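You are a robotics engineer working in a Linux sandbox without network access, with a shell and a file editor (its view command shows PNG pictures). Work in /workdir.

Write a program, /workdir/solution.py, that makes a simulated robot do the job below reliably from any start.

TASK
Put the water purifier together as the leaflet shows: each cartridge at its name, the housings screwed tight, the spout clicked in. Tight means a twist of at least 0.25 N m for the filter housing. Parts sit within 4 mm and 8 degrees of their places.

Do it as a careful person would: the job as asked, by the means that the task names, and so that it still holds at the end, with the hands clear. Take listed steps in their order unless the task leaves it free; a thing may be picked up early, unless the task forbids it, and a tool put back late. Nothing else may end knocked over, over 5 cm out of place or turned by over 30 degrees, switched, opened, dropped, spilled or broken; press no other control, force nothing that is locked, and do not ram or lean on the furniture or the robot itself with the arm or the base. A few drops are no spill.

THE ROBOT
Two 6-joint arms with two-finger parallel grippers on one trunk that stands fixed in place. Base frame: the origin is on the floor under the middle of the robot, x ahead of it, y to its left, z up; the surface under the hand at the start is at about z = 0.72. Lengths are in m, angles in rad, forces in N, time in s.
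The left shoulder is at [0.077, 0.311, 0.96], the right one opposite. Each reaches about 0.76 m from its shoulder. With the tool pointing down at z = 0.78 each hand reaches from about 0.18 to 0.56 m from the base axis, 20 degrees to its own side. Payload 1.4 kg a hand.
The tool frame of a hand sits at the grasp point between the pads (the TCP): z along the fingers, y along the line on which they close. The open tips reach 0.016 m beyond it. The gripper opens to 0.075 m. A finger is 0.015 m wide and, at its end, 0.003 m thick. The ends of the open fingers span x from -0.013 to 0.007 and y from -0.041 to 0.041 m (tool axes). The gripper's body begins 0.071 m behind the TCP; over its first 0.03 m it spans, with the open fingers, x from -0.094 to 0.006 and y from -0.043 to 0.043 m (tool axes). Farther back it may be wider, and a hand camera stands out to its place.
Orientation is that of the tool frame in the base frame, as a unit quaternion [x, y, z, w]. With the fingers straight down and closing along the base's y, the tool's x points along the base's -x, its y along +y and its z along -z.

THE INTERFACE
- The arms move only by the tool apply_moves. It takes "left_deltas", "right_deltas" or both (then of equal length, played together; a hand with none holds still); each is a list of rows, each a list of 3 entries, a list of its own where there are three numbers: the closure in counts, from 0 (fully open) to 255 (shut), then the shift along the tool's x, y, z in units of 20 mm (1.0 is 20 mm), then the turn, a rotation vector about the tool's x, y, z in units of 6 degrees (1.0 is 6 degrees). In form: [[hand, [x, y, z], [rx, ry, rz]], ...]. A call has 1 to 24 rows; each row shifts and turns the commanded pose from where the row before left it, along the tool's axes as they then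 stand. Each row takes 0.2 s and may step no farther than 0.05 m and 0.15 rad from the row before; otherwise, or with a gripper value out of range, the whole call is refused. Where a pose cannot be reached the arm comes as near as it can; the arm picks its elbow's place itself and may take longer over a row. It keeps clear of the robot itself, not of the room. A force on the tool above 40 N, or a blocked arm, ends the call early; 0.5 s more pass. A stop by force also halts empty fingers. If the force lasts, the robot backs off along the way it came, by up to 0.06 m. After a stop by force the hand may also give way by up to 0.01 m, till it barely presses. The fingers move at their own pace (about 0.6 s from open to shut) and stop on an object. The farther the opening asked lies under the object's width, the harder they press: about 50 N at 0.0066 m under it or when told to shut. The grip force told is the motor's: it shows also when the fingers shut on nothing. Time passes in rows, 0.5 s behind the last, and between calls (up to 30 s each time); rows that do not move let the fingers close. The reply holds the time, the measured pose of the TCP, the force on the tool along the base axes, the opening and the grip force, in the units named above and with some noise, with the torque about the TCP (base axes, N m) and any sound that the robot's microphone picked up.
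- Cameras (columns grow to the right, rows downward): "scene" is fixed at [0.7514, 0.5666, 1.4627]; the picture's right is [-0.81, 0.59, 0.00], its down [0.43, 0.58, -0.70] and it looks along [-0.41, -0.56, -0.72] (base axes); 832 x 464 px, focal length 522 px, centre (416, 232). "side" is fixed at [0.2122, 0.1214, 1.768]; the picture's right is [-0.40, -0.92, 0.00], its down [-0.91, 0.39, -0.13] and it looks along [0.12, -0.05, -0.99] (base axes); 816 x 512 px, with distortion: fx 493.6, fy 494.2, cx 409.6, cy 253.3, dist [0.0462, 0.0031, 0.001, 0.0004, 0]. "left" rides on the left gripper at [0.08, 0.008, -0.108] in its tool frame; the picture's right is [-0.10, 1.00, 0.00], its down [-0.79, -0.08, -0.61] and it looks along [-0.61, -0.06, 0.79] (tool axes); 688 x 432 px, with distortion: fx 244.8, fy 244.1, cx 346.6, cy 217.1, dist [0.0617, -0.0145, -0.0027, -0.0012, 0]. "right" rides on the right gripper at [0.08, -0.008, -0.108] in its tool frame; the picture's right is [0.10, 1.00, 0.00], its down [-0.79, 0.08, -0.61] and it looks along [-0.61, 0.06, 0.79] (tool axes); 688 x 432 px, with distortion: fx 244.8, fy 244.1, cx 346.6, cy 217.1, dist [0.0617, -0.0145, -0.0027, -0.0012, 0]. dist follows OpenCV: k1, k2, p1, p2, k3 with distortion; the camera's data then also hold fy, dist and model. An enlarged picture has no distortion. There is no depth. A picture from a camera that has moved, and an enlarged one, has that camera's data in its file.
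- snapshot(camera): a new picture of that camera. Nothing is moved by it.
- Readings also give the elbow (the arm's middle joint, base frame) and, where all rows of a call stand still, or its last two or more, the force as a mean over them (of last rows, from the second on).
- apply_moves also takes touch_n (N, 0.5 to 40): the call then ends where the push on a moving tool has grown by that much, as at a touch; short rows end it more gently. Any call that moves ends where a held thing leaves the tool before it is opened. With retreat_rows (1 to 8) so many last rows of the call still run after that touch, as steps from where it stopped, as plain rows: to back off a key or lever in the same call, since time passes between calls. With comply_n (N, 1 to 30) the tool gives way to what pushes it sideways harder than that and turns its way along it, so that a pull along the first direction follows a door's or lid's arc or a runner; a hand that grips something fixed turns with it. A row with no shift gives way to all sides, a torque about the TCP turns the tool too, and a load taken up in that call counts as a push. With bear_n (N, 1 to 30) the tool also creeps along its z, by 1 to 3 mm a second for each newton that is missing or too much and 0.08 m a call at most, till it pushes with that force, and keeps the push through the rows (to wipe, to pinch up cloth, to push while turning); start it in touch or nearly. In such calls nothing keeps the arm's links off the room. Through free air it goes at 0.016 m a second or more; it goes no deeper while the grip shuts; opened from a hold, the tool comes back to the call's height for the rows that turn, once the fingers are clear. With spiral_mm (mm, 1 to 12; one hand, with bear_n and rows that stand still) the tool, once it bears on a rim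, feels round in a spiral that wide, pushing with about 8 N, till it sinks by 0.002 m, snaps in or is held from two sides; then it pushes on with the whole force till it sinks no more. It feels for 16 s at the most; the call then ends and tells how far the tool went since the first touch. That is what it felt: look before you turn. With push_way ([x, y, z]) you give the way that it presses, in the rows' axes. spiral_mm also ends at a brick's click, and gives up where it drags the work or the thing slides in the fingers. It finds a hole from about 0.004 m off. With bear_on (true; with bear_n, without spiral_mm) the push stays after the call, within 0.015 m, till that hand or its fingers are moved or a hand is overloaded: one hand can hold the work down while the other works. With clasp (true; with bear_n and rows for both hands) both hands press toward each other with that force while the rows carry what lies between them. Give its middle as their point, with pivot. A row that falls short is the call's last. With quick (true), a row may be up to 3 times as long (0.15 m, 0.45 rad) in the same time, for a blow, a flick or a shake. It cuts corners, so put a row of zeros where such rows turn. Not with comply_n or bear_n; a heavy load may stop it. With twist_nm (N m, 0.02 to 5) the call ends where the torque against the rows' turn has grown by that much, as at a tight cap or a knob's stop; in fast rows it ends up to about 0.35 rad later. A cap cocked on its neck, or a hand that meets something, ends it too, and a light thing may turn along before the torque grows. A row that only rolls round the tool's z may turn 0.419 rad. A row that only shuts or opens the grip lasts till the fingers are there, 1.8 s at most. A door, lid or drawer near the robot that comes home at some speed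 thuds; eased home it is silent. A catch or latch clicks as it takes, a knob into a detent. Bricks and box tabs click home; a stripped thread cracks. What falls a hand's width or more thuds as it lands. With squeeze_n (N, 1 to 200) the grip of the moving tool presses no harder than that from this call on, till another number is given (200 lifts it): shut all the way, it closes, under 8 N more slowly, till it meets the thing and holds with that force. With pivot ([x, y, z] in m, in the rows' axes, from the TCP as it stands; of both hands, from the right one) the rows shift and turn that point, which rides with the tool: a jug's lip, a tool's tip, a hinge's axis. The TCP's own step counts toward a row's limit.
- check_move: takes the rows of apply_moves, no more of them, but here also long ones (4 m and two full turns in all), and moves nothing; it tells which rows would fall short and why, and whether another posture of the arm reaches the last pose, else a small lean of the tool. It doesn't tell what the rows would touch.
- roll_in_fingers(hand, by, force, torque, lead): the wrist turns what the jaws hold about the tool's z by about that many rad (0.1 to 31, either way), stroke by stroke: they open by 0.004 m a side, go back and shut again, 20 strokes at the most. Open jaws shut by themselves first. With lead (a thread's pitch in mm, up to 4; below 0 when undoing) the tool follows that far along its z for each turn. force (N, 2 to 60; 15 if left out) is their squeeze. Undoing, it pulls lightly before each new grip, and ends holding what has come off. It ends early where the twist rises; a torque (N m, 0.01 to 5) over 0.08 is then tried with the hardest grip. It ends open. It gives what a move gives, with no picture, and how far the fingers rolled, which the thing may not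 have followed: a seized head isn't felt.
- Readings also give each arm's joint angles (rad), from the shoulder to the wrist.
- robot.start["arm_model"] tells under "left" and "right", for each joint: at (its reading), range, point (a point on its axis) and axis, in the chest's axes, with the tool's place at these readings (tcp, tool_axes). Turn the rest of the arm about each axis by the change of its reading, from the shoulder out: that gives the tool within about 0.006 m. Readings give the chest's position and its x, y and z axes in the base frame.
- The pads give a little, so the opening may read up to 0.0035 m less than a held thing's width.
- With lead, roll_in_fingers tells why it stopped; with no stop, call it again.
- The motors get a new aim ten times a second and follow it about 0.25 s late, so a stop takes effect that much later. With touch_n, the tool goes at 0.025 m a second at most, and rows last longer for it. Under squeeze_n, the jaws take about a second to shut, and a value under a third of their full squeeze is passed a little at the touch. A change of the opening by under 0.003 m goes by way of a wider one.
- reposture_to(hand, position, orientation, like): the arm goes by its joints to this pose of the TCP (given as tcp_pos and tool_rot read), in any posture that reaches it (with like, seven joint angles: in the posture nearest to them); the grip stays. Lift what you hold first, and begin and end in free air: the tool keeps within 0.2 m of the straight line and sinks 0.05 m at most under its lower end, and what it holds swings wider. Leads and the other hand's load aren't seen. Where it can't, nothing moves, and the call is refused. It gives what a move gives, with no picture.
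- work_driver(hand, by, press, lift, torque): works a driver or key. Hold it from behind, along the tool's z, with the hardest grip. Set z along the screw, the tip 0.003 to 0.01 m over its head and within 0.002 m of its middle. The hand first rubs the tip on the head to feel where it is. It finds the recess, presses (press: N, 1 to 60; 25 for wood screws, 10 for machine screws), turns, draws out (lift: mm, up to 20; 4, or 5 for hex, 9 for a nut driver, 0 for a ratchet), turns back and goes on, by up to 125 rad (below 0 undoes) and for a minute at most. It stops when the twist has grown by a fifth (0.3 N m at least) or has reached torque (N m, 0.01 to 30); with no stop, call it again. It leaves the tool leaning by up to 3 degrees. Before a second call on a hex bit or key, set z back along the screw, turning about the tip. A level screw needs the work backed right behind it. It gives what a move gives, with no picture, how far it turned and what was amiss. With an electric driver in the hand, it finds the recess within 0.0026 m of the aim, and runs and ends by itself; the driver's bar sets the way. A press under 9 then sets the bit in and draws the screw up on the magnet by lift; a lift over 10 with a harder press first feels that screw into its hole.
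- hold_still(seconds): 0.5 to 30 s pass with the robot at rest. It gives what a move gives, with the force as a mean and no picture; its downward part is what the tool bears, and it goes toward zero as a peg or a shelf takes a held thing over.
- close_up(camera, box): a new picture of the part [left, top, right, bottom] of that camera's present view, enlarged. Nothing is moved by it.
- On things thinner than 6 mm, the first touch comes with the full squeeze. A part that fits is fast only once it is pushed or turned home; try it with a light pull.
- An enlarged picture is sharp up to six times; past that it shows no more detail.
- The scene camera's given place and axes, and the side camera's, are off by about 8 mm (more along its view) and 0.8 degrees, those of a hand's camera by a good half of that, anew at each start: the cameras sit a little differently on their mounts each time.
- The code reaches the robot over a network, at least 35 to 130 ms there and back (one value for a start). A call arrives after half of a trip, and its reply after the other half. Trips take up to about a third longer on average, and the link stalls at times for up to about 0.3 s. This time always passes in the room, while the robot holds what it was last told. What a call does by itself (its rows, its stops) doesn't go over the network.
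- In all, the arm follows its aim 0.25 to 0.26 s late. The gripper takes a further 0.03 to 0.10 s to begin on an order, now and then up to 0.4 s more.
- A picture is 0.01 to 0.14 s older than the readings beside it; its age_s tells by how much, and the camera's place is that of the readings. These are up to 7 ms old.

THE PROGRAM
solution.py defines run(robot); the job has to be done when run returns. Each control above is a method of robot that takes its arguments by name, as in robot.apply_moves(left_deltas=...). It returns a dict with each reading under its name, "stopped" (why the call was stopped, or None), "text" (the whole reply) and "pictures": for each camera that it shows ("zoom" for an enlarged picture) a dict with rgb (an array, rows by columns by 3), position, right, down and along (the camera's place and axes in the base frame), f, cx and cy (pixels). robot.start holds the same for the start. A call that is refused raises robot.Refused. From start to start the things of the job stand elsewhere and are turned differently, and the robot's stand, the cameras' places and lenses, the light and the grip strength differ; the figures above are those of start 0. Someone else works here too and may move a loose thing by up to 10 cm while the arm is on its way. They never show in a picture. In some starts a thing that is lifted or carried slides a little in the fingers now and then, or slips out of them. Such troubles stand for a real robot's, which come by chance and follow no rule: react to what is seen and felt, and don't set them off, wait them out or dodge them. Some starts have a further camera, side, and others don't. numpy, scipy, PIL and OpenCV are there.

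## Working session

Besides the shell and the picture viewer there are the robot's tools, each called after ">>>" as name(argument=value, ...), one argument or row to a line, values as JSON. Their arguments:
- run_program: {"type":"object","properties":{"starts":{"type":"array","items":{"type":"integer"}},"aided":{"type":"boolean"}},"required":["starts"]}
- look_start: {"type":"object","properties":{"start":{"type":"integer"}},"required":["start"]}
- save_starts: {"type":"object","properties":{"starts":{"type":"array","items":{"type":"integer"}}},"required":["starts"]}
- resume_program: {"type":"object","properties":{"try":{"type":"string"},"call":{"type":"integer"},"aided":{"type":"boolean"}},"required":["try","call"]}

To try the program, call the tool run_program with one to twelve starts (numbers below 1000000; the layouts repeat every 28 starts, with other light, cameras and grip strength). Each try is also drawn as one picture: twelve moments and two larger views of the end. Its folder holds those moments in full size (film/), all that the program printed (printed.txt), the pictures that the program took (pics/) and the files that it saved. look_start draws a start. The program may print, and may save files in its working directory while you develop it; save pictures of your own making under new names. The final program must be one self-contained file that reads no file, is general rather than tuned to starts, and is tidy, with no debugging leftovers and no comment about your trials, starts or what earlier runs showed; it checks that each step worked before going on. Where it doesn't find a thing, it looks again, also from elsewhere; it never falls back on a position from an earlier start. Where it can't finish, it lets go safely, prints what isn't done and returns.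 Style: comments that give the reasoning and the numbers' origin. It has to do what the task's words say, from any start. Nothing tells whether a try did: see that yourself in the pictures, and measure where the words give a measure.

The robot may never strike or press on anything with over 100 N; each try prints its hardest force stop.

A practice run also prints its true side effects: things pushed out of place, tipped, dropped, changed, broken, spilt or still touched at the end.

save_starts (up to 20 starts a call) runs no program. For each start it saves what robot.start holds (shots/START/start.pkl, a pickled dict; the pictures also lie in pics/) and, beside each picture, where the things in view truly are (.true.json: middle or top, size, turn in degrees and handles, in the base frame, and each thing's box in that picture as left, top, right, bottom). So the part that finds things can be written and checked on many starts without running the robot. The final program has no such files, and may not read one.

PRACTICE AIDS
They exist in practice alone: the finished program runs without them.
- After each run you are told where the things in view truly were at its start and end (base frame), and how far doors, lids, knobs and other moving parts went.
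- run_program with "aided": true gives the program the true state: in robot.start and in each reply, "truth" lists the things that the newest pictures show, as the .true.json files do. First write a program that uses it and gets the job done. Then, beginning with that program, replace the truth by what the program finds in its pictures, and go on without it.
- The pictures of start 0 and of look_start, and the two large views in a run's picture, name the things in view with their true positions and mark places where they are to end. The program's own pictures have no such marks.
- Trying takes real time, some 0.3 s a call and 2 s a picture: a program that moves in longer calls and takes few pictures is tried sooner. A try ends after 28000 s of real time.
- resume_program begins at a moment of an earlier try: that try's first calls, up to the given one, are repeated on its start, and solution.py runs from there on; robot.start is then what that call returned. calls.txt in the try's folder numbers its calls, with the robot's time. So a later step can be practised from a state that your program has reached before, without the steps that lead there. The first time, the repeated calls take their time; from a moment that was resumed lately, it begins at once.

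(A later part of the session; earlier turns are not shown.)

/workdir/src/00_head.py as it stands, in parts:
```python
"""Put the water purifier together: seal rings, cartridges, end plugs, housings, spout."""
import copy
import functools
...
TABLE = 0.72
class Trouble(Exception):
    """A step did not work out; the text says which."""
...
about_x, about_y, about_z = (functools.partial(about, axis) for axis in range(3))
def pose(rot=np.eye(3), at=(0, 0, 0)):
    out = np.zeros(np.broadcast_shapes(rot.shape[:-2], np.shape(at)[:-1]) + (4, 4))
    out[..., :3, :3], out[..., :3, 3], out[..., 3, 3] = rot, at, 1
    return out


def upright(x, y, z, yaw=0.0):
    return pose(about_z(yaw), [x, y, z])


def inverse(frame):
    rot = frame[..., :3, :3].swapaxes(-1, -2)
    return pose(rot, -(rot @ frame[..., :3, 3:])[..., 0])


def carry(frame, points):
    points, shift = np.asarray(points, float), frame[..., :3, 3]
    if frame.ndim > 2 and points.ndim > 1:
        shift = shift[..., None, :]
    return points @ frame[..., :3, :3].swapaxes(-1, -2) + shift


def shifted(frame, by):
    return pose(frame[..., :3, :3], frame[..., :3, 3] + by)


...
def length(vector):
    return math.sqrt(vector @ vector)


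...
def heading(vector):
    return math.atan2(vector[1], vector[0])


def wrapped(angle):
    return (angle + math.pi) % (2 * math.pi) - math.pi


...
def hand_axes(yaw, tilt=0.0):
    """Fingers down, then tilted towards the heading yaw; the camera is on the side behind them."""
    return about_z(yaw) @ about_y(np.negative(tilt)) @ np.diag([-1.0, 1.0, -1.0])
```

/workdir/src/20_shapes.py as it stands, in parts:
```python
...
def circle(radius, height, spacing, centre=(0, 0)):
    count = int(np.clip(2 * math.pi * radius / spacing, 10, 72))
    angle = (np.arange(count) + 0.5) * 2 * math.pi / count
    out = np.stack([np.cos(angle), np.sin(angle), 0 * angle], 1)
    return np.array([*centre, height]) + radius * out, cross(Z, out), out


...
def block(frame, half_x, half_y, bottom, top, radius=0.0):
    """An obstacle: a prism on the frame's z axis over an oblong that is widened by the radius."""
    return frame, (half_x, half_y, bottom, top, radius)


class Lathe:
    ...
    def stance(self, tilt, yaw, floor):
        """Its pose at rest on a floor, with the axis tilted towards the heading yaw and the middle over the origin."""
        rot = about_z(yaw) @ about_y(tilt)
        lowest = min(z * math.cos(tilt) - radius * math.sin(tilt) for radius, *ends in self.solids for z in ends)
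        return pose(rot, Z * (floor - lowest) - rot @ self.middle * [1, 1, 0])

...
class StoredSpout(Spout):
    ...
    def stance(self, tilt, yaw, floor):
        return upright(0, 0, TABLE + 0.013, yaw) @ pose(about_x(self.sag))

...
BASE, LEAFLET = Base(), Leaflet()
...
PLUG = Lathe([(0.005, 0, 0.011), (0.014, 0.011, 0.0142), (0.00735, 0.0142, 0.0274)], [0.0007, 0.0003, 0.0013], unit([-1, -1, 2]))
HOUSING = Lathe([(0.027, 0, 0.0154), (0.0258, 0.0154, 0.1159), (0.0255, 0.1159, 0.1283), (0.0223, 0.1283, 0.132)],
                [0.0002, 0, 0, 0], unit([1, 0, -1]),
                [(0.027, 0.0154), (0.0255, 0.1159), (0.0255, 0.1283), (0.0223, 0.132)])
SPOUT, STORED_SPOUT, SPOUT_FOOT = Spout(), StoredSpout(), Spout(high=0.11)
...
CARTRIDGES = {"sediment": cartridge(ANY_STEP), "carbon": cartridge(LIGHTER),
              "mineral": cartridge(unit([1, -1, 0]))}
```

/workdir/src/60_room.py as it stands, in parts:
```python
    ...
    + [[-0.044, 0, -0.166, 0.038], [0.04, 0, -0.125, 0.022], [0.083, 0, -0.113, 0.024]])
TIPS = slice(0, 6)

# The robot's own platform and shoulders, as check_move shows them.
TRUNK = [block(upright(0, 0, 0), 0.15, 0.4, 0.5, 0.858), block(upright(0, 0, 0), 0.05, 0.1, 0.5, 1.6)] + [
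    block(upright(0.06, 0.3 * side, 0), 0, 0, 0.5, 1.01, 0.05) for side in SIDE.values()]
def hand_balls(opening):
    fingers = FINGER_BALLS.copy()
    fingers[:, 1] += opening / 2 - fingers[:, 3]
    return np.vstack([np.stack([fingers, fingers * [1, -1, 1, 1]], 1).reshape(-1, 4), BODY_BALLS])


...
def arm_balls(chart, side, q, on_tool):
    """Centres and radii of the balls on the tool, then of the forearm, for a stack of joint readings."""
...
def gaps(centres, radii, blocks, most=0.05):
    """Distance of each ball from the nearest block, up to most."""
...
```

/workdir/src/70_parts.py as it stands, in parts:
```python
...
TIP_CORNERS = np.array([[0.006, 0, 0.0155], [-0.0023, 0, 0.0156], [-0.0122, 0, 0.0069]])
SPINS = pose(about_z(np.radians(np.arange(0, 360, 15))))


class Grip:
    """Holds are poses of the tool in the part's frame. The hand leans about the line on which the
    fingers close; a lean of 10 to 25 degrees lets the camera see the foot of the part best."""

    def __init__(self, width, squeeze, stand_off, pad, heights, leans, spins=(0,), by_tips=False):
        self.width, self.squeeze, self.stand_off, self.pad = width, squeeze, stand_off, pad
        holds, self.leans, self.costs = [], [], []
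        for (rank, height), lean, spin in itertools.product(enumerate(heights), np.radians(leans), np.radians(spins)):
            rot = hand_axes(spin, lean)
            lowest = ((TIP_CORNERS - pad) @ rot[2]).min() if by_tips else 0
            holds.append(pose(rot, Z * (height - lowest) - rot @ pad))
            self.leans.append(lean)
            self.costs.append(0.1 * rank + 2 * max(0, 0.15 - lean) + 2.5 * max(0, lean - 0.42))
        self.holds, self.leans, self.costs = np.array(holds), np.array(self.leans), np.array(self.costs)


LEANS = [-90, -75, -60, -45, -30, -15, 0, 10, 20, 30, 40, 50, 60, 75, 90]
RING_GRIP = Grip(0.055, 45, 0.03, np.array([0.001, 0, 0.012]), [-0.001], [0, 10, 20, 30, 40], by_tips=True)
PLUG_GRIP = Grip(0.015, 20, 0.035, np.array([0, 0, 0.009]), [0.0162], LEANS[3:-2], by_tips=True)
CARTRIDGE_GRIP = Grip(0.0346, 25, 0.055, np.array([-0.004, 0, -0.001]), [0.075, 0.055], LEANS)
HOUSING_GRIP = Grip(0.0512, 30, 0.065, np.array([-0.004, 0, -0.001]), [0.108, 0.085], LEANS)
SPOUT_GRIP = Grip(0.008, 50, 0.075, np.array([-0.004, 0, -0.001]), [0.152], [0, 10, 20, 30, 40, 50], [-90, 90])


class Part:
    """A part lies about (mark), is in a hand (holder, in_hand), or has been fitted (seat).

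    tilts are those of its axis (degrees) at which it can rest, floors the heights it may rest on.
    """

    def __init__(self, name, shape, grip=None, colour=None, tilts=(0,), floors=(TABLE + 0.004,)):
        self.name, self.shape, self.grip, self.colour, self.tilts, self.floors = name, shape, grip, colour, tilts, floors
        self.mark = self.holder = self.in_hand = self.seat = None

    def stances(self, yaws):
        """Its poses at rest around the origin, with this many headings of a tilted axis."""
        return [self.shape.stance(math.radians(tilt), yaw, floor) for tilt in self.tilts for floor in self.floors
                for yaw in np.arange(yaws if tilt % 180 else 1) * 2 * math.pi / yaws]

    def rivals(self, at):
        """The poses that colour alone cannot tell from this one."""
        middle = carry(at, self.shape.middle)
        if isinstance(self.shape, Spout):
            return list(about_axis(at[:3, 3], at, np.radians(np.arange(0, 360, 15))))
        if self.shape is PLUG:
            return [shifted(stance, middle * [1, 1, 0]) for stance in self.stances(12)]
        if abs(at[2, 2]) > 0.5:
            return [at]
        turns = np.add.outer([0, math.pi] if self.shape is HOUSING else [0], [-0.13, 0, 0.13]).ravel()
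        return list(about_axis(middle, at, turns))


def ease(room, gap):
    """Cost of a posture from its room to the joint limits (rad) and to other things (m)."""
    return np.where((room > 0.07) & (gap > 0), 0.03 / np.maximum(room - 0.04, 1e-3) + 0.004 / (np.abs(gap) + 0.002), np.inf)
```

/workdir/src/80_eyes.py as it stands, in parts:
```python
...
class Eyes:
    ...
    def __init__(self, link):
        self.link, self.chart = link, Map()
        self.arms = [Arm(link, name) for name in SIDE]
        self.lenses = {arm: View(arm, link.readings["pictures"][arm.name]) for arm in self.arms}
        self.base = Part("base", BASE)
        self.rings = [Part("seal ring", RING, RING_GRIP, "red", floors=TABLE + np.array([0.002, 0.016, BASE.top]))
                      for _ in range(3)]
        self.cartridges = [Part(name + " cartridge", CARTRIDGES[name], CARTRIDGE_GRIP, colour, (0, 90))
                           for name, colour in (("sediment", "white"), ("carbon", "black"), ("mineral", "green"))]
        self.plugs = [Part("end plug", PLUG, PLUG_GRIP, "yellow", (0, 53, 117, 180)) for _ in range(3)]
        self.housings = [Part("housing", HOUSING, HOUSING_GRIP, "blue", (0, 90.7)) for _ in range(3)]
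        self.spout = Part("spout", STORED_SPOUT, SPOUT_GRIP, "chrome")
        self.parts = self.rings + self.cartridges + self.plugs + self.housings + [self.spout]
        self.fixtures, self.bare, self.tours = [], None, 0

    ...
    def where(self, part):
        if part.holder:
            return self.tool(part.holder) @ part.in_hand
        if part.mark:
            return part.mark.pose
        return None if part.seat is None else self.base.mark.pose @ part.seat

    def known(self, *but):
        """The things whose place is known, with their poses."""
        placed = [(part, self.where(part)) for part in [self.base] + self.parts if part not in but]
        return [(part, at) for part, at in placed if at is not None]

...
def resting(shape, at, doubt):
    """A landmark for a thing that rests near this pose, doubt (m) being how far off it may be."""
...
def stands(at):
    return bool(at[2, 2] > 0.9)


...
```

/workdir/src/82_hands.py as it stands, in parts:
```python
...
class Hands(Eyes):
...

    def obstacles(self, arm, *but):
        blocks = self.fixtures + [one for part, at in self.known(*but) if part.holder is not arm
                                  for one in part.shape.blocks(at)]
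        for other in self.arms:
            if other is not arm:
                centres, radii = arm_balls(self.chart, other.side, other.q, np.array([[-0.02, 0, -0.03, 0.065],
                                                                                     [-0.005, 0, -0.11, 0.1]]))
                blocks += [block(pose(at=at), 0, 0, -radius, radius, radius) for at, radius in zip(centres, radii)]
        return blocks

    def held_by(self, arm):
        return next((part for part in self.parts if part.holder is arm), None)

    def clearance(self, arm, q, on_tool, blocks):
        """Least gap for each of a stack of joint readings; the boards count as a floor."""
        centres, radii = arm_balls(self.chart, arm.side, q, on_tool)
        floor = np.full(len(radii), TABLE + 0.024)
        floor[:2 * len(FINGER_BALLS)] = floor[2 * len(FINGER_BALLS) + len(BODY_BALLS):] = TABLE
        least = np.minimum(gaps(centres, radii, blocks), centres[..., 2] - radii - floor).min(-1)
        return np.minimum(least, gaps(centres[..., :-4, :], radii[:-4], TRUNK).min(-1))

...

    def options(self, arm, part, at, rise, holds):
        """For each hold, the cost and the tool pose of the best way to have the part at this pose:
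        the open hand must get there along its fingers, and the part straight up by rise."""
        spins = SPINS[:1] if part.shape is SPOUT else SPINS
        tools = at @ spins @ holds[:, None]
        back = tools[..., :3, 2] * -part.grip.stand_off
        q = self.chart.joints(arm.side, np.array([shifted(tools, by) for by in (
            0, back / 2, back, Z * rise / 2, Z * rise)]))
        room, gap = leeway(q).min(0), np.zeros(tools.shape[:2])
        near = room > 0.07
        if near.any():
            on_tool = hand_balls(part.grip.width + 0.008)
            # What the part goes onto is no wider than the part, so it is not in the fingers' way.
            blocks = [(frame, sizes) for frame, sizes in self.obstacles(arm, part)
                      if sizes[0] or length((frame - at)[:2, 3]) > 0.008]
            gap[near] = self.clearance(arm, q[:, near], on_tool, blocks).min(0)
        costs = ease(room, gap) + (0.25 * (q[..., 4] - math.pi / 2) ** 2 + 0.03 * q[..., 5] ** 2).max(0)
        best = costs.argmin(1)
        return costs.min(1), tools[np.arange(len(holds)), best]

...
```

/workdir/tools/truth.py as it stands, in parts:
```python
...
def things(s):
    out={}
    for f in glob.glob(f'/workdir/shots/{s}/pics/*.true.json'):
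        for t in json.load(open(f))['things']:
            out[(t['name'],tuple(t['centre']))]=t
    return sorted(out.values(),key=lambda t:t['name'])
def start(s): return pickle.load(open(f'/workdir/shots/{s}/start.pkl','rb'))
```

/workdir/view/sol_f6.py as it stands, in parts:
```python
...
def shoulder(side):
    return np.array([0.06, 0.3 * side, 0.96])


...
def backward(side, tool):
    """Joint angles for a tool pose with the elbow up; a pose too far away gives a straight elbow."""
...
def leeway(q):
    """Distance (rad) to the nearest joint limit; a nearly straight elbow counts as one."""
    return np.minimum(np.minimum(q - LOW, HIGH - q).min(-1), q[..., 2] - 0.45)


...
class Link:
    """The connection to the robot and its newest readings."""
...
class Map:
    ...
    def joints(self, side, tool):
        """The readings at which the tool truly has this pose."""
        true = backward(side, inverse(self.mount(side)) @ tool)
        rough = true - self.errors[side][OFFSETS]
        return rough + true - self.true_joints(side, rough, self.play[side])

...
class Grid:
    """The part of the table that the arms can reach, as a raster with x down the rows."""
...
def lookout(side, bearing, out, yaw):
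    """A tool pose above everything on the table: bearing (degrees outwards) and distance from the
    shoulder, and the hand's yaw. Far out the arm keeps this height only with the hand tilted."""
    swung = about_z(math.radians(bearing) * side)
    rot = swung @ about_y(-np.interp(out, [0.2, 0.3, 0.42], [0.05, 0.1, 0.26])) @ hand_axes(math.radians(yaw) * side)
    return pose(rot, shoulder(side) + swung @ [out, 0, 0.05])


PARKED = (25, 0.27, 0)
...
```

```bash
cd /workdir; export OMP_NUM_THREADS=1; python3 - <<'E'
p='/workdir/src/70_parts.py'; s=open(p).read()
old=s[s.index("class Grip:"):s.index("class Part:")]
new='''class Grip:
    """Holds are poses of the tool in the part's frame: a height on its axis that lies at the point
    pad between the fingers, and a lean about the line on which they close.

    A lean of 10 to 25 degrees lets the camera see the foot of the part best. Leaning the other
    way, or by over 60 degrees, it does not see where the part goes: such holds cannot fit it.
    """

    def __init__(self, width, squeeze, stand_off, pad, heights, leans, spins=(0,), by_tips=False):
        self.width, self.squeeze, self.stand_off, self.pad = width, squeeze, stand_off, np.array(pad)
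        holds, leaning, costs = [], [], []
        for (rank, height), lean, spin in itertools.product(enumerate(heights), np.radians(leans), np.radians(spins)):
            rot = hand_axes(spin, lean)
            lowest = ((TIP_CORNERS - pad) @ rot[2]).min() if by_tips else 0
            hold = pose(rot, Z * (height - lowest) - rot @ pad)
            # The gripper's body begins 0.071 m behind the TCP.
            if by_tips or carry(inverse(hold), circle(width / 2, 0, 1)[0])[:, 2].min() > -0.062:
                holds.append(hold)
                leaning.append(lean)
                costs.append(0.15 * rank)
        self.holds, self.leans, self.costs = np.array(holds), np.array(leaning), np.array(costs)
        self.fitting_costs = np.where((self.leans >= 0) & (self.leans < 1.1),
                                      2 * np.maximum(0.15 - self.leans, 0) + 2.5 * np.maximum(self.leans - 0.42, 0), np.inf)


LEANS = [-135, -120, -105, -90, -75, -60, -45, -30, -15, 0, 10, 20, 30, 40, 50, 60, 75, 90, 105, 120, 135]
RING_GRIP = Grip(0.055, 45, 0.03, [0.001, 0, 0.012], [-0.001, 0.0015], [0, 10, 20, 30, 40], by_tips=True)
PLUG_GRIP = Grip(0.015, 20, 0.035, [0, 0, 0.009], [0.0162], LEANS[5:-5], by_tips=True)
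CARTRIDGE_GRIP = Grip(0.0346, 25, 0.055, [-0.003, 0, 0.004], [0.07, 0.05], LEANS[3:-3])
HOUSING_GRIP = Grip(0.0512, 30, 0.065, [-0.004, 0, 0.002], [0.105, 0.085, 0.066], LEANS)
SPOUT_GRIP = Grip(0.008, 50, 0.075, [-0.004, 0, -0.001], [0.152], [0, 10, 20, 30, 40, 50], [-90, 90])


'''
s=s.replace(old,new); open(p,'w').write(s)

p='/workdir/src/82_hands.py'; s=open(p).read()
a=s.index("    def options("); s=s[:a].rstrip()+"\n"
old=s[s.index("    def obstacles("):s.index("    def held_by(")]
new='''    def obstacles(self, arm, *but, parked=False):
        """All that is in an arm's way; the other arm is where it is now, or where it parks."""
        blocks = self.fixtures + [one for part, at in self.known(*but) if part.holder is not arm
                                  for one in part.shape.blocks(at)]
        for other in self.arms:
            if other is not arm:
                q = self.chart.joints(other.side, lookout(other.side, *PARKED)) if parked else other.q
                centres, radii = arm_balls(self.chart, other.side, q, WHOLE_HAND)
                blocks += [block(pose(at=at), 0, 0, -radius, radius, radius) for at, radius in zip(centres, radii)]
        return blocks

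'''
s=s.replace(old,new); open(p,'w').write(s)
p='/workdir/src/60_room.py'; s=open(p).read()
s=s.replace("TIPS = slice(0, 6)\n","WHOLE_HAND = np.array([[-0.02, 0, -0.03, 0.065], [-0.005, 0, -0.11, 0.1]])\n"); open(p,'w').write(s)
E
cat > src/86_plan.py <<'E'


# ---------------------------------------------------------------- planning

# One carry: the part is taken in the frame turned, with the tool pose hold in its own frame, and
# goes to the pose place with the tool at put. last tells that this is its goal.
Carry = collections.namedtuple("Carry", "cost part arm turned hold place put last")
END_OVER_END = pose(about_x(math.pi), Z * 0.1)
LIFT, SET_DOWN_COST = 0.04, 1.2


class Planner(Survey):
    """Chooses arm and hold, and a place to set a part down where one hold cannot do it all."""

    def around(self, arm, part, at):
        """The obstacles of a hand that holds the part at this pose. What the part stands in or on
        is no wider than the part, so it is not in the fingers' way."""
        return [(frame, sizes) for frame, sizes in self.obstacles(arm, part, parked=True)
                if sizes[0] or length((frame - at)[:2, 3]) > 0.008]

    def options(self, part, at, rise=LIFT):
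        """For each arm and hold, the cost and the tool pose of the best way to have the part at this
        pose: the open hand must get there along its fingers, and the part straight up by rise."""
        grip = part.grip
        tools = at @ (SPINS[:1] if part is self.spout else SPINS) @ grip.holds[:, None]
        back = tools[..., :3, 2] * -grip.stand_off
        stages = np.array([shifted(tools, by) for by in (0, back / 2, back, Z * rise / 2, Z * rise)])
        costs = np.full((2, *tools.shape[:2]), np.inf)
        for arm, own in zip(self.arms, costs):
            near = (leeway(backward(arm.side, tools)) > 0) & (tools[..., 2, 2] < 0.1)
            if near.any():
                q = self.chart.joints(arm.side, stages[:, near])
                gap = self.clearance(arm, q, hand_balls(grip.width + 0.008), self.around(arm, part, at))
                own[near] = ease(leeway(q).min(0), gap.min(0)) + (
                    0.25 * (q[..., 4] - math.pi / 2) ** 2 + 0.03 * q[..., 5] ** 2).max(0)
        if abs(at[2, 2]) < 0.9:
            # Fingers that close on a slant roll a lying part away.
            costs += 3 * tools[..., 2, 1] ** 2
        return costs.min(2) + grip.costs, tools[np.arange(len(tools)), costs.argmin(2)]

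    def spots(self, room, count):
        """Places on the table that are flat and free within this radius, spread over the work space."""
        grid = Grid(0.004)
        free = self.bare.copy()
        for x, y, radius in self.vacated:
            free = np.maximum(free, radius - np.hypot(grid.x - x, grid.y - y))
        blocks = self.fixtures + TRUNK + [one for part, at in self.known() for one in part.shape.blocks(at)]
        flat = (free > room) & (grid.x > 0.22) & (grid.x < 0.6) & (abs(grid.y) < 0.45)
        points = np.column_stack([grid.x[flat], grid.y[flat], np.full(flat.sum(), TABLE + 0.01)])
        if not len(points):
            return []
        gap = gaps(points, np.zeros(len(points)), blocks, 0.1) - room
        merit = np.minimum(free[flat] - room, 0.02) + 0.3 * gap - 0.06 * np.hypot(points[:, 0] - 0.33, points[:, 1])
        merit[gap < 0.005] = -np.inf
        chosen = []
        while len(chosen) < count and merit.max() > -np.inf:
            chosen.append(points[merit.argmax()] * [1, 1, 0])
            merit[np.hypot(*(points - chosen[-1])[:, :2].T) < 0.06] = -np.inf
        return chosen

    def rests(self, part, lying):
        """Poses in which the part could be set down."""
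        if part is self.spout or lying and len(part.tilts) == 1:
            return []
        if not lying:
            return [upright(x, y, TABLE) for x, y, _ in self.spots(part.shape.radius + 0.008, 14)]
        return [shifted(part.shape.stance(math.radians(part.tilts[1]), yaw, TABLE), spot)
                for spot in self.spots(max(0.6 * part.shape.reach, 0.025), 5) for yaw in np.arange(8) * math.pi / 4]

    def plan(self, parts, goals, rise):
        """The first carry of the easiest way to get one of these like parts to one of the goal poses."""
        kind = parts[0]
        starts = [(part, turned, *self.options(part, part.mark.pose @ turned)) for part in parts
                  for turned in (np.eye(4), END_OVER_END)[:1 + (part in self.cartridges)]]
        # Each end is a pose, and for each arm and hold what it costs from there on and the tool's pose.
        ends = []
        for extra, goal in goals:
            costs, tools = self.options(kind, goal, rise)
            ends.append((goal, costs + kind.grip.fitting_costs + extra, tools, True))
        best, rests = None, []
        for lying in (None, False, True):
            if lying is not None:
                rests += [(at, *self.options(kind, at)) for at in self.rests(kind, lying)]
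                for _ in range(3):
                    onward = np.min([costs for _, costs, _, _ in ends], 0)
                    ends = [end for end in ends if end[3]] + [
                        (at, costs + (costs + onward).min() + SET_DOWN_COST, tools, False) for at, costs, tools in rests]
            for (part, turned, taking, takes), (place, putting, puts, last) in itertools.product(starts, ends):
                total = taking + putting
                which = np.unravel_index(total.argmin(), total.shape)
                if total[which] < (best.cost if best else np.inf):
                    best = Carry(total[which], part, self.arms[which[0]], turned, inverse(part.mark.pose) @ takes[which],
                                 place, puts[which], last)
            if best and best.cost < (3 if lying is None else 8):
                break
        if not best:
            raise Trouble(f"no hand can take the {kind.name} to its place")
        return best
E
sed -i 's/^import copy$/import collections\nimport copy/' src/00_head.py
sed -i 's/self.fixtures, self.bare, self.tours = \[\], None, 0/self.fixtures, self.vacated, self.bare, self.tours = [], [], None, 0/' src/80_eyes.py
cat > tools/lay.py <<'E'
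exec(open('/workdir/tools/off.py').read())
import time
def load(s,cls=None,link=None):
    "a job that has surveyed cached layout s; what the replay got wrong is taken from the truth"
    c=pickle.load(open(f'/workdir/view/lay_{s}.pkl','rb')); st=dict(pickle.load(open('/workdir/shots/0/start.pkl','rb')))
    J=(cls or Planner)(link or Link(types.SimpleNamespace(start=st,log=[]))); T=things(s%28)
    J.base.mark=resting(BASE,c['base'],.001); J.fixtures=c['fixtures']; J.bare=c['bare']; J.chart.errors=c['errors']
    b=[t for t in T if 'base' in t['name']][0]; G=c['base']@inverse(upright(*b['centre'][:2],TABLE,np.radians(b['yaw'])))
    used=[]
    for rnd in (0,1):
      for p,at in zip(J.parts,c['parts']):
        if p.mark: continue
        own=[t for t in T if p.name in t['name'] and 'board' not in t['name'] and t not in used]
        if rnd==0:
            if at is None or p is J.spout: continue
            m=carry(inverse(G)@at,p.shape.middle); t=min(own,key=lambda t:length(m-t['centre']))
            if length(m-t['centre'])<.015 and abs(np.degrees(np.arccos(min(1,at[2,2])))-t['tilt'])<10: p.mark=resting(p.shape,at,.002); used.append(t)
        else:
            t=own[0]; used.append(t); yaw=np.radians(t['yaw']); cc=np.array(t['centre'])
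            if p is J.spout: at=shifted(STORED_SPOUT.stance(0,yaw,0),(cc+about_z(yaw)@Y*.0235)*[1,1,0])
            elif t['tilt']<10: at=upright(cc[0],cc[1],t['foot_top_z'][0])
            else: at=shifted(p.shape.stance(np.radians(p.tilts[1]),yaw,TABLE),cc*[1,1,0])
            p.mark=resting(p.shape,G@at,.002)
    return J
LAYS=[0,1,30,3,4,5,6,35,8,9,38,11,40]
E
cat > view/p1.py <<'E'
exec(open('/workdir/tools/lay.py').read())
def note(*a,**k): pass
def lean(c): return round(math.degrees(math.atan2(-(inverse(c.turned)@c.hold)[2,0],-(inverse(c.turned)@c.hold)[2,2])))
for s in [int(a) for a in sys.argv[1:]] or LAYS:
    J=load(s); B=J.base.mark.pose; out=[]; t0=time.process_time()
    order=sorted(range(3),key=lambda k:-min(length(carry(B,[*BASE.necks[k],0])-shoulder(d)) for d in (1,-1)))
    steps=[(J.rings,k,.046,.03,.025) for k in order]+[([J.cartridges[k]],k,.031,.031,.04) for k in order]+[(J.plugs,k,.1195,.1195,.03) for k in order]+[(J.housings,k,.04,.035,.118) for k in order]+[([J.spout],3,.032,.032,.04)]
    for parts,k,z,zs,rise in steps:
        xy=BASE.necks[k] if k<3 else BASE.socket; txt=''
        goals=[(0,B@upright(*xy,z))] if k<3 else [(abs(a),B@upright(*xy,z,a)) for a in np.radians(np.arange(-180,180,15))]
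        for n in range(5):
            loose=[p for p in parts if p.mark]
            try: c=J.plan(loose,goals,rise)
            except Trouble: txt+='NONE'+str([p.mark.pose[:3,3].round(2).tolist() for p in loose]); p=loose[0]; p.mark=None; p.seat=upright(*xy,zs); break
            txt+='%s%d'%(c.arm.name[0].upper(),lean(c))+('' if n else '(%.1f)'%c.cost)
            at=c.part.mark.pose
            if stands(at) and c.part.shape in (HOUSING,PLUG,*CARTRIDGES.values()): J.vacated.append((*at[:2,3],c.part.shape.radius+.012))
            if c.last:
                c.part.mark=None; c.part.seat=upright(*xy,zs)
                if k==3: txt+=' yaw%d'%np.degrees(wrapped(heading(c.place[:3,0])-heading(B[:3,0])))
                break
            c.part.mark=resting(c.part.shape,c.place,.002); txt+='>' if stands(c.place) else '_'
        out.append(txt)
    print(s,'%.0fs'%(time.process_time()-t0),' | '.join(' '.join(out[i:i+3]) for i in range(0,13,3)),flush=True)
E
python3 view/p1.py
```

```text
0 9s L20(0.5) L20(0.5) L20(0.5) | L10(0.3) L20(0.3) L20(0.3) | L20(0.4) R10(0.4) L30(0.6) | R20(0.3) R20(0.3) R10(0.4) | R20(1.0) yaw-29
1 27s R20(0.5) L20(0.5) L20(0.7) | L60(2.4) L20(0.3) L20(0.3) | R20(0.4) L20(0.4) R20(0.5) | R20(0.3) R20(0.3) NONE[[0.62, -0.41, 0.75]] | R20(0.6) yaw0
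30 7s L20(0.5) L20(0.5) L20(0.6) | L20(0.3) L60(2.3) L20(0.3) | L20(0.5) L30(0.7) R30(0.9) | R30(0.5) R20(0.3) R30(0.6) | R10(1.7) yaw44
3 26s L30(0.8) L20(0.5) L20(0.5) | L30(0.6) L20(0.3) L20(0.2) | R30(0.7) L20(0.4) L10(0.4) | R40(1.0) R30(0.6) R120(4.3)_L60 | R0(1.7) yaw29
4 11s R20(0.5) R20(0.5) R30(0.8) | L20(0.2) L30(0.6) R30(0.6) | L20(0.4) R20(0.5) L-15(2.1)>R20 | R20(0.3) R20(0.5) R60(2.2) | R20(0.4) yaw0
5 8s L20(0.5) L20(0.5) L20(0.5) | L20(0.3) L30(0.5) L20(0.2) | L20(0.5) L10(0.4) L30(0.7) | R30(0.5) L20(0.4) R20(0.7) | R20(2.5) yaw-105
6 8s L20(0.5) L20(0.5) L20(0.5) | L20(0.3) L20(0.3) L20(0.3) | L20(0.4) L20(0.4) L10(0.5) | L30(0.5) L20(0.4) L60(2.0) | R20(0.4) yaw0
35 9s R20(0.5) L20(0.5) L20(0.6) | L20(0.2) L20(0.3) R60(2.7) | L20(0.3) L20(0.4) R30(0.7) | R20(0.4) R20(0.3) R20(0.4) | R20(0.4) yaw0
8 28s L20(0.5) L20(0.5) L10(0.5) | L20(0.3) L20(0.3) L20(0.3) | L20(0.4) L20(0.4) L30(0.7) | R20(0.7) L-75(3.9)>L20 L60(3.3)>L20 | R20(0.4) yaw0
9 7s R20(0.6) L30(0.8) L20(0.5) | L50(1.8) L30(0.6) L20(0.3) | R30(0.6) L30(0.7) L20(0.4) | R30(0.9) R20(0.4) R20(0.4) | R10(1.3) yaw29
38 24s L20(0.5) L20(0.5) L10(0.5) | L60(2.2) L20(0.3) L20(0.3) | L20(0.4) L20(0.4) L10(0.5) | R30(0.6) R60(2.5) NONE[[0.55, -0.21, 0.75]] | NONE[[0.28, -0.32, 0.73]]
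11 9s R20(0.5) R20(0.5) R20(0.6) | L20(0.2) L30(0.8) R40(1.2) | L20(0.4) R30(1.1) L40(1.9) | R20(0.3) R20(0.4) R10(0.6) | R20(0.4) yaw0
40 29s R20(0.5) R20(0.6) R40(1.3) | L60(2.7) L40(1.1) L50(2.1) | R30(0.6) L40(1.2) L20(2.0)>R20 | R30(0.9) R60(2.1) R120(5.1)_R60 | R20(0.4) yaw0
```

```bash
cd /workdir; export OMP_NUM_THREADS=1; cat > view/p2.py <<'E'
exec(open('/workdir/tools/lay.py').read())
def note(*a,**k): pass
np.set_printoptions(precision=1)
for s in [0,30,3,5,9,38]:
    J=load(s); B=J.base.mark.pose
    for p in J.parts[:12]: p.mark=None
    for k in range(3): J.housings[k].seat=upright(*BASE.necks[k],.035)
    sp=J.spout; print(s,'base yaw',round(np.degrees(heading(B[:3,0]))),'spout',sp.mark.pose[:2,3].round(2),round(np.degrees(heading(sp.mark.pose[:3,0]))))
    c,t=J.options(sp,sp.mark.pose); print(' take',c[1].reshape(6,2).T.tolist().__repr__()[:0],c[1].reshape(6,2).T.ravel())
    c,t=J.options(sp,B@upright(*BASE.socket,.032)); print(' putR',c[1].reshape(6,2).T.ravel()); print(' putL',c[0].reshape(6,2).T.ravel())
E
python3 view/p2.py
```

```text
0 base yaw 25 spout [ 0.3 -0.3] -95
 take  [inf inf inf inf inf inf 0.2 0.1 0.1 0.3 inf inf]
 putR [inf inf inf inf inf inf inf inf inf inf inf inf]
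 putL [inf inf 0.3 0.2 0.3 0.3 inf inf inf inf inf inf]
30 base yaw 171 spout [ 0.4 -0.5] -106
 take  [inf inf inf inf inf inf 0.3 0.2 0.1 0.1 0.1 0.2]
 putR [0.5 0.3 0.2 0.2 0.3 0.3 inf inf inf inf inf inf]
 putL [inf inf inf inf inf inf 0.7 0.3 0.3 0.3 0.3 0.4]
3 base yaw 171 spout [ 0.4 -0.4] -103
 take  [inf inf inf inf inf inf 0.2 0.1 0.1 0.1 0.1 0.2]
 putR [inf 0.3 0.3 0.3 0.3 0.4 inf inf inf inf inf inf]
 putL [inf inf inf inf inf inf inf 0.4 0.3 0.3 0.3 0.4]
5 base yaw 142 spout [ 0.4 -0.4] -107
 take  [inf inf inf inf inf inf 0.2 0.1 0.1 0.1 0.1 0.2]
 putR [inf 0.4 0.2 0.2 0.2 0.2 inf inf inf inf inf inf]
 putL [0.4 0.4 0.5 1.3 inf inf 0.4 0.4 0.5 0.6 inf inf]
9 base yaw 172 spout [ 0.4 -0.5] -71
 take  [inf inf inf inf inf inf 0.4 0.2 0.2 0.2 0.2 0.3]
 putR [0.4 0.3 0.3 0.3 0.3 0.4 inf inf inf inf inf inf]
 putL [inf inf inf inf inf inf inf inf 0.4 0.3 0.3 0.3]
38 base yaw -35 spout [ 0.3 -0.3] -103
 take  [inf inf inf inf inf inf 0.2 0.2 0.5 inf inf inf]
 putR [inf inf inf inf inf inf inf inf inf 0.3 0.2 0.2]
 putL [inf inf inf inf inf inf inf inf inf inf inf inf]
```

```bash
cd /workdir; export OMP_NUM_THREADS=1; cat > view/p2.py <<'E'
exec(open('/workdir/tools/lay.py').read())
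def note(*a,**k): pass
np.set_printoptions(precision=2)
J=load(38); B=J.base.mark.pose; arm=J.arms[1]
hs=[p.mark.pose for p in J.housings]
for p in J.parts[:12]: p.mark=None
for k in range(3): J.housings[k].seat=upright(*BASE.necks[k],.035)
sp=J.spout; at=sp.mark.pose; print(at[:3,3])
for lean in (15,20,25,30,35,40):
    g=Grip(0.008, 50, 0.075, [-0.004, 0, -0.001], [0.152], [lean], [90]); t=at@g.holds[0]
    st=np.array([shifted(t,by) for by in (0,-t[:3,2]*.04,-t[:3,2]*.075,Z*.04,Z*.07)]); q=J.chart.joints(-1,st)
    print(lean,'take',leeway(q),J.clearance(arm,q,hand_balls(.016),J.around(arm,sp,at))*1e3,q[2])
    go=B@upright(*BASE.socket,.032,np.radians(np.arange(-40,41,20))[0]); r=[]
    for a in np.radians(np.arange(-40,41,20)):
        t=B@upright(*BASE.socket,.032,a)@g.holds[0]; q=J.chart.joints(-1,np.array([t,shifted(t,Z*.028)])); r.append(leeway(q))
    print('     put',np.array(r).ravel())
for s,k in ((38,None),(1,None),(40,None)):
    J=load(s)
    for p in J.housings:
        at=p.mark.pose
        if stands(at): continue
        print(s,'housing mid',carry(at,HOUSING.middle),'axis',at[:3,2],'leaflet',J.fixtures[0][0][:3,3],np.degrees(heading(J.fixtures[0][0][:3,0])))
        tools=at@SPINS@p.grip.holds[:,None]
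        for arm in J.arms:
            q=J.chart.joints(arm.side,tools); lw=leeway(q); ok=(lw>.07)&(tools[...,2,2]<.1)
            if not ok.any(): print('  ',arm.name,'no reach',lw.max()); continue
            g1=J.clearance(arm,q[ok],hand_balls(.059),J.around(arm,p,at)); g2=J.clearance(arm,q[ok],hand_balls(.059),[])
            i=g1.argmax(); h,sn=np.argwhere(ok)[i]
            print('  ',arm.name,ok.sum(),'best gap',g1.max()*1e3,'lean',np.degrees(p.grip.leans[h]),'slant',tools[h,sn][2,1],'floor only',g2.max()*1e3,(g2>0).sum())
E
python3 view/p2.py
```

```text
[ 0.28 -0.32  0.73]
15 take [0.65 0.71 0.56 0.72 0.6 ] [33.97 23.33 24.56 33.97 40.41] [-0.05 -0.38  2.21  0.98  1.58  0.21]
     put [-0.24 -0.24 -0.24 -0.24 -0.24 -0.24 -0.24 -0.24 -0.24 -0.24]
20 take [0.58 0.67 0.62 0.71 0.67] [27.51 13.89  7.61 27.52 30.48] [-0.03 -0.5   2.29  0.92  1.6   0.22]
     put [-0.08 -0.24  0.04 -0.24 -0.03 -0.24 -0.24 -0.24 -0.24 -0.24]
25 take [0.51 0.59 0.67 0.64 0.74] [21.97  5.56 -7.72 21.98 22.49] [-0.   -0.61  2.38  0.87  1.63  0.24]
     put [ 0.33  0.16  0.4   0.25  0.36  0.2   0.2  -0.07 -0.24 -0.24]
30 take [0.43 0.51 0.6  0.57 0.69] [ 17.38  -1.61 -17.19  17.39  17.39] [ 0.03 -0.73  2.46  0.82  1.67  0.26]
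     put [ 0.56  0.44  0.62  0.52  0.58  0.47  0.43  0.29  0.06 -0.24]
35 take [0.36 0.43 0.52 0.5  0.62] [ 13.76  -7.58 -24.49  13.77  13.77] [ 0.08 -0.86  2.53  0.79  1.71  0.28]
     put [0.73 0.64 0.8  0.71 0.76 0.67 0.61 0.5  0.26 0.07]
40 take [0.28 0.36 0.45 0.43 0.55] [ 11.12 -12.36 -30.09  11.13  11.13] [ 0.13 -0.98  2.61  0.76  1.76  0.31]
     put [0.88 0.81 0.95 0.88 0.91 0.83 0.75 0.66 0.41 0.27]
38 housing mid [ 0.27 -0.08  0.75] axis [ 0.    1.   -0.02] leaflet [ 0.62 -0.06  0.7 ] -93.0
   left 159 best gap 14.409372546331012 lean -105.00000000000001 slant -0.021827835285135325 floor only 14.409372546331012 39
   right 153 best gap 17.154444869288298 lean 59.99999999999999 slant 0.021827835285135447 floor only 17.154444869288298 61
38 housing mid [ 0.56 -0.14  0.74] axis [ 0.17  0.99 -0.03] leaflet [ 0.62 -0.06  0.7 ] -93.0
   left 182 best gap -3.910298384115829 lean 75.0 slant -0.674131402403266 floor only 3.178523767072061 5
   right 120 best gap -2.931911628122119 lean -119.99999999999999 slant 0.6741314024032659 floor only 13.824539191705787 26
1 housing mid [ 0.68 -0.4   0.75] axis [ 0.99  0.14 -0.04] leaflet [ 0.64 -0.09  0.7 ] -84.0
   left no reach -0.22623222549495003
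   right 25 best gap 4.981619018782579 lean 135.0 slant -0.08758877380041569 floor only 4.981619018782579 4
40 housing mid [ 0.35 -0.2   0.75] axis [ 0.14  0.99 -0.02] leaflet [ 0.72 -0.15  0.7 ] -90.0
   left 188 best gap 13.83920735464972 lean -59.99999999999999 slant -0.024097097881900592 floor only 13.83920735464972 15
   right 219 best gap 20.0535213164017 lean 59.99999999999999 slant 0.024097097881900714 floor only 20.0535213164017 125
40 housing mid [ 0.63 -0.44  0.74] axis [ 0.88 -0.46 -0.05] leaflet [ 0.72 -0.15  0.7 ] -90.0
   left no reach -0.1870439128472064
   right 32 best gap 4.372328523862934 lean 119.99999999999999 slant 0.07334427266166292 floor only 4.372328523862934 3
```

```bash
cd /workdir; export OMP_NUM_THREADS=1; python3 - <<'E'
p='/workdir/src/70_parts.py'; s=open(p).read()
s=s.replace("SPINS = pose(about_z(np.radians(np.arange(0, 360, 15))))","SPINS = pose(about_z(np.radians(np.arange(0, 360, 10))))")
s=s.replace('''    def __init__(self, width, squeeze, stand_off, pad, heights, leans, spins=(0,), by_tips=False):
        self.width, self.squeeze, self.stand_off, self.pad = width, squeeze, stand_off, np.array(pad)
        holds, leaning, costs = [], [], []
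        for (rank, height), lean, spin in itertools.product(enumerate(heights), np.radians(leans), np.radians(spins)):
            rot = hand_axes(spin, lean)
''','''    def __init__(self, width, squeeze, stand_off, places, leans, spins=(0,), by_tips=False):
        self.width, self.squeeze, self.stand_off, self.pad = width, squeeze, stand_off, places[0][1]
        holds, leaning, costs = [], [], []
        for (height, pad, cost), lean, spin in itertools.product(places, np.radians(leans), np.radians(spins)):
            rot = hand_axes(spin, lean)
''').replace("costs.append(0.15 * rank)","costs.append(cost)")
old=s[s.index("RING_GRIP = "):s.index("class Part:")]
new='''# Points between the pads, in the middle of their width, from deep in the hand to near the tips.
DEEP, MIDDLE, SHALLOW, TIP = np.array([[-0.004, 0, -0.001], [-0.003, 0, 0.004], [0, 0, 0.009], [0.001, 0, 0.012]])
RING_GRIP = Grip(0.055, 45, 0.03, [(-0.001, TIP, 0), (0.0015, TIP, 0.5)], [0, 10, 20, 30, 40], by_tips=True)
PLUG_GRIP = Grip(0.015, 20, 0.035, [(0.0162, SHALLOW, 0)], LEANS[5:-5], by_tips=True)
CARTRIDGE_GRIP = Grip(0.0346, 25, 0.055, [(0.07, MIDDLE, 0), (0.05, MIDDLE, 0.1), (0.05, SHALLOW, 0.4)], LEANS[1:-1])
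HOUSING_GRIP = Grip(0.0512, 30, 0.065, [(0.108, DEEP, 0), (0.075, DEEP, 0.15), (0.066, SHALLOW, 0.4)], LEANS)
SPOUT_GRIP = Grip(0.008, 50, 0.075, [(0.152, DEEP, 0)], [0, 10, 20, 25, 30, 40, 50], [-90, 90])


'''
s=s.replace(old,new); open(p,'w').write(s)
p='/workdir/src/86_plan.py'; s=open(p).read()
old=s[s.index("    def options("):s.index("    def spots(")]
new='''    def strain(self, arm, part, at, tools, shifts):
        """For a stack of tool poses around a part, the cost of going through these shifts of them."""
        on_tool, blocks = hand_balls(part.grip.width + 0.008), self.around(arm, part, at)
        costs = np.zeros(len(tools))
        for by in shifts:
            alive = np.flatnonzero(np.isfinite(costs))
            if len(alive):
                q = self.chart.joints(arm.side, shifted(tools, by)[alive])
                gap = self.clearance(arm, q, on_tool, blocks) + self.brush
                costs[alive] = np.maximum(costs[alive], ease(q, gap))
        return costs

    def approaches(self, arm, part, at, tools):
        """The open hand comes and goes along its fingers or upright: the cost and the shift of the better way."""
        ways = np.array([-tools[:, :3, 2], np.tile(Z, (len(tools), 1))]) * part.grip.stand_off
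        costs = np.array([self.strain(arm, part, at, tools, (way, way / 2)) for way in ways])
        return costs.min(0), ways[(costs[1] < costs[0] - 0.1).astype(int), np.arange(len(tools))]

    def options(self, part, at, rise=LIFT):
        """For each arm and hold, the cost and the tool pose of the best way to have the part at this
        pose and to take it straight up by rise."""
        tools = at @ (SPINS[:1] if part is self.spout else SPINS) @ part.grip.holds[:, None]
        costs = np.full((2, *tools.shape[:2]), np.inf)
        for arm, own in zip(self.arms, costs):
            alive = (leeway(backward(arm.side, tools)) > 0) & (tools[..., 2, 2] < 0.1) & (abs(tools[..., 2, 1]) < 0.7)
            own[alive] = self.strain(arm, part, at, tools[alive], (0, Z * rise, Z * rise / 2))
            alive = np.isfinite(own)
            own[alive] = np.maximum(own[alive], self.approaches(arm, part, at, tools[alive])[0])
        # Fingers that close on a slant roll a lying part away.
        costs += 3 * tools[..., 2, 1] ** 2
        return costs.min(2) + part.grip.costs, tools[np.arange(len(tools)), costs.argmin(2)]

'''
s=s.replace(old,new)
s=s.replace('''    def plan(self, parts, goals, rise):
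        """The first carry of the easiest way to get one of these like parts to one of the goal poses."""
''','''    def plan(self, parts, goals, rise):
        """The first carry of the easiest way to get one of these like parts to one of the goal poses.
        Where no way is clear, the fingers may brush what is next to the part."""
        for self.brush in (0, 0.004, 0.008):
            best = self.easiest(parts, goals, rise)
            if best:
                return best
        raise Trouble(f"no hand can take the {parts[0].name} to its place")

    def easiest(self, parts, goals, rise):
''').replace('''        if not best:
            raise Trouble(f"no hand can take the {kind.name} to its place")
        return best''','''        return best''')
s=s.replace('''    """Chooses arm and hold, and a place to set a part down where one hold cannot do it all."""
''','''    """Chooses arm and hold, and a place to set a part down where one hold cannot do it all."""

    brush = 0.0
''')
s=s.replace('''        # Each end is a pose,''','''        if not any(np.isfinite(taking).any() for _, _, taking, _ in starts):
            return None
        # Each end is a pose,''')
open(p,'w').write(s)
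p='/workdir/src/70_parts.py'; s=open(p).read()
old=s[s.index("def ease("):]
new='''def ease(q, gap):
    """Cost of a posture from its room to the joint limits and to other things (m), and a bent wrist."""
    room = leeway(q)
    costs = (0.03 / np.maximum(room - 0.04, 1e-3) + 0.004 / (np.abs(gap) + 0.002)
             + 0.25 * (q[..., 4] - math.pi / 2) ** 2 + 0.03 * q[..., 5] ** 2)
    return np.where((room > 0.07) & (gap > 0), costs, np.inf)
'''
s=s.replace(old,new); open(p,'w').write(s)
E
sed -i "s/txt+='%s%d'%(c.arm.name\[0\].upper(),lean(c))/txt+='%s%d'%(c.arm.name[0].upper(),lean(c))+'!'*int(J.brush*250+.1)/" view/p1.py; cp view/p1.py view/p1b.py; python3 view/p1b.py 0 1 30 3 4 5 6 > view/f5a.txt &  python3 view/p1.py 35 8 9 38 11 40; wait; cat view/f5a.txt
```

```text
35 16s R20(0.5) L20(0.5) L20(0.6) | L20(0.2) L20(0.3) R60(2.4) | L20(0.3) L20(0.4) R20(0.7) | R20(0.4) R20(0.3) R10(0.4) | R20(0.4) yaw0
8 37s L20(0.5) L20(0.5) L10(0.5) | L20(0.3) L20(0.3) L20(0.3) | L20(0.4) L20(0.4) L30(0.7) | R20(0.6) L60(3.5)>L20 L-60(2.6)>L10 | R20(0.4) yaw0
9 13s R20(0.6) L30(0.8) L20(0.5) | L50(1.5) L30(0.6) L20(0.3) | R30(0.6) L30(0.7) L20(0.4) | R30(0.9) R20(0.3) R20(0.4) | R10(1.2) yaw29
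38 21s L20(0.5) L20(0.5) L10(0.5) | L60(2.2) L20(0.3) L20(0.2) | L20(0.4) L20(0.4) L10(0.5) | R30(0.5) R60(2.5) L-60(5.7)>L10 | R30(0.8) yaw0
11 14s R20(0.5) R20(0.5) R20(0.6) | L20(0.2) L30(0.7) R40(1.2) | L20(0.4) R30(1.0) L40(1.8) | R20(0.3) R20(0.3) R10(0.5) | R20(0.4) yaw0
40 28s R20(0.5) R20(0.6) R40(1.2) | L60(2.5) L40(1.1) L50(1.9) | R30(0.6) L40(1.2) L40(2.1)>R20 | R30(0.9) R60(2.1) R120(4.7)_L60 | R20(0.3) yaw0
0 18s L20(0.5) L20(0.5) L20(0.5) | L10(0.3) L20(0.3) L20(0.3) | L20(0.4) R10(0.4) L30(0.6) | R20(0.3) R10(0.3) R10(0.3) | R25(0.8) yaw-14
1 35s R20(0.5) L20(0.5) L10(0.6) | L60(2.3) L20(0.3) L20(0.3) | R20(0.4) L20(0.4) R20(0.4) | R20(0.3) R20(0.3) R135(5.1)_R60 | R20(0.5) yaw0
30 14s L20(0.5) L20(0.5) L20(0.6) | L20(0.3) L60(2.3) L10(0.3) | L20(0.5) L30(0.7) R30(0.7) | R30(0.5) R20(0.3) R30(0.5) | R10(1.5) yaw44
3 32s L30(0.8) L20(0.5) L20(0.5) | L30(0.6) L20(0.3) L20(0.2) | R30(0.7) L20(0.4) L20(0.4) | R40(1.0) R30(0.5) R120(4.4)_L60 | R0(1.7) yaw29
4 16s R20(0.5) R20(0.5) R30(0.8) | L20(0.2) L30(0.6) R30(0.6) | L20(0.4) R20(0.5) L-15(2.1)>R20 | R20(0.3) R20(0.4) R60(2.2) | R20(0.4) yaw0
5 11s L20(0.5) L20(0.5) L20(0.5) | L20(0.3) L30(0.5) L20(0.2) | L20(0.5) L20(0.4) L30(0.6) | R30(0.5) R20(0.3) R20(0.5) | R25(2.4) yaw-105
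6 11s L20(0.5) L20(0.5) L20(0.5) | L20(0.3) L20(0.3) L20(0.3) | L20(0.4) L20(0.4) L10(0.5) | L30(0.5) L20(0.4) R50(1.9) | R20(0.4) yaw0
```

```bash
cd /workdir; grep -h -i "SOUND\|STOPPED" runs/02[1-4]*/notes.txt | cut -c1-260 | sort | uniq | head -20; python3 - <<'E'
import pickle,glob
for f in sorted(glob.glob('/workdir/runs/02[34]*/log.pkl')):
    L=pickle.load(open(f,'rb'))
    for l in L:
        if l and 'res' in l and ('snap' in l['res'].get('text','') or l['res'].get('stopped')):
            print(f,l['n'],[k for k in l['res'] if 'left' not in k and 'right' not in k]); print(l['res']['text'][:900]); print('--')
E
```

```text
119 STOPPED apply_moves stopped in row 8 (left hand): the held thing left the tool; the commanded pose is now the measured one
119 TROUBLE carts 1 stopped in row 8 (left hand): the held thing left the tool; the commanded pose is now the measured one
222 STOPPED apply_moves stopped in row 15 (right hand): the held thing left the tool; the commanded pose is now the measured one
222 TROUBLE stopped in row 15 (right hand): the held thing left the tool; the commanded pose is now the measured one
79 SOUND (heard: snap)
/workdir/runs/023_start11/log.pkl 79 ['stopped', 'text', 'time_s', 'chest position', 'chest axes', 'heard', 'truth', 'pictures']
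time_s: 137.1
left_tcp_pos: [0.2853, 0.4209, 1.0177]
left_tool_rot: [-0.241, 0.969, 0.019, 0.058]
left_wrist_force: [1.6, -0.1, 0.2]
left_mean force: [1.3, 0.29, -0.01]
left_torque: [0.03, -0.04, 0.02]
left_opening: 0.0751
left_finger_force: 0.1
left_joint angles: [-0.487, 0.002, 0.0, 1.66, 1.358, 1.581, 0.002]
left_elbow: [0.0759, 0.3069, 1.2258]
right_tcp_pos: [0.4213, -0.2629, 0.905]
right_tool_rot: [0.243, 0.949, -0.034, 0.197]
right_wrist_force: [0.6, 0.8, 5.2]
right_mean force: [1.11, -0.06, 4.81]
right_torque: [0.02, 0.39, 0.01]
right_opening: 0.0077
right_finger_force: 47.4
right_joint angles: [0.131, 0.204, 0.0, 1.904, 0.684, 1.777, 0.595]
right_elbow: [0.1365, -0.29, 1.22]
right joints allow a turn about the tool's z of: [1.396, -2.793]
chest position: [0.0001, -0.0, 0.9599]
chest axes: [[1.0, 0.0, 0.0001], [0.0, 1.0, -0.0001], [-0.0001, 0.0001, 1.0]]
heard: snap
--
/workdir/runs/024_start7/log.pkl 222 ['stopped', 'text', 'time_s', 'chest position', 'chest axes', 'truth', 'pictures']
time_s: 443.0
left_tcp_pos: [0.2738, 0.4269, 1.0181]
left_tool_rot: [-0.284, 0.955, 0.036, 0.073]
left_wrist_force: [0.7, 0.0, 0.5]
left_torque: [-0.01, -0.01, -0.02]
left_opening: 0.0749
left_finger_force: 0.1
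left_joint angles: [-0.52, -0.058, 0.0, 1.716, 1.326, 1.607, 0.054]
left_elbow: [0.0639, 0.3044, 1.2234]
right_tcp_pos: [0.4284, 0.0657, 0.8875]
right_tool_rot: [-0.597, 0.769, 0.124, 0.191]
right_wrist_force: [1.3, 1.4, -0.1]
right_torque: [0.0, 0.04, 0.01]
right_opening: 0.0029
right_finger_force: 0.1
right_joint angles: [0.757, 0.778, 0.0, 1.127, 0.82, 1.363, -0.52]
right_elbow: [0.2078, -0.1551, 1.1474]
right joints allow a turn about the tool's z of: [2.618, -1.571]
chest position: [0.0, 0.0001, 0.9602]
chest axes: [[1.0, 0.0, 0.0], [0.0, 1.0, 0.0], [0.0, 0.0, 1.0]]
stopped in row 15 (right hand): the held thing left the tool; the commanded pose is now the measured one
--
```

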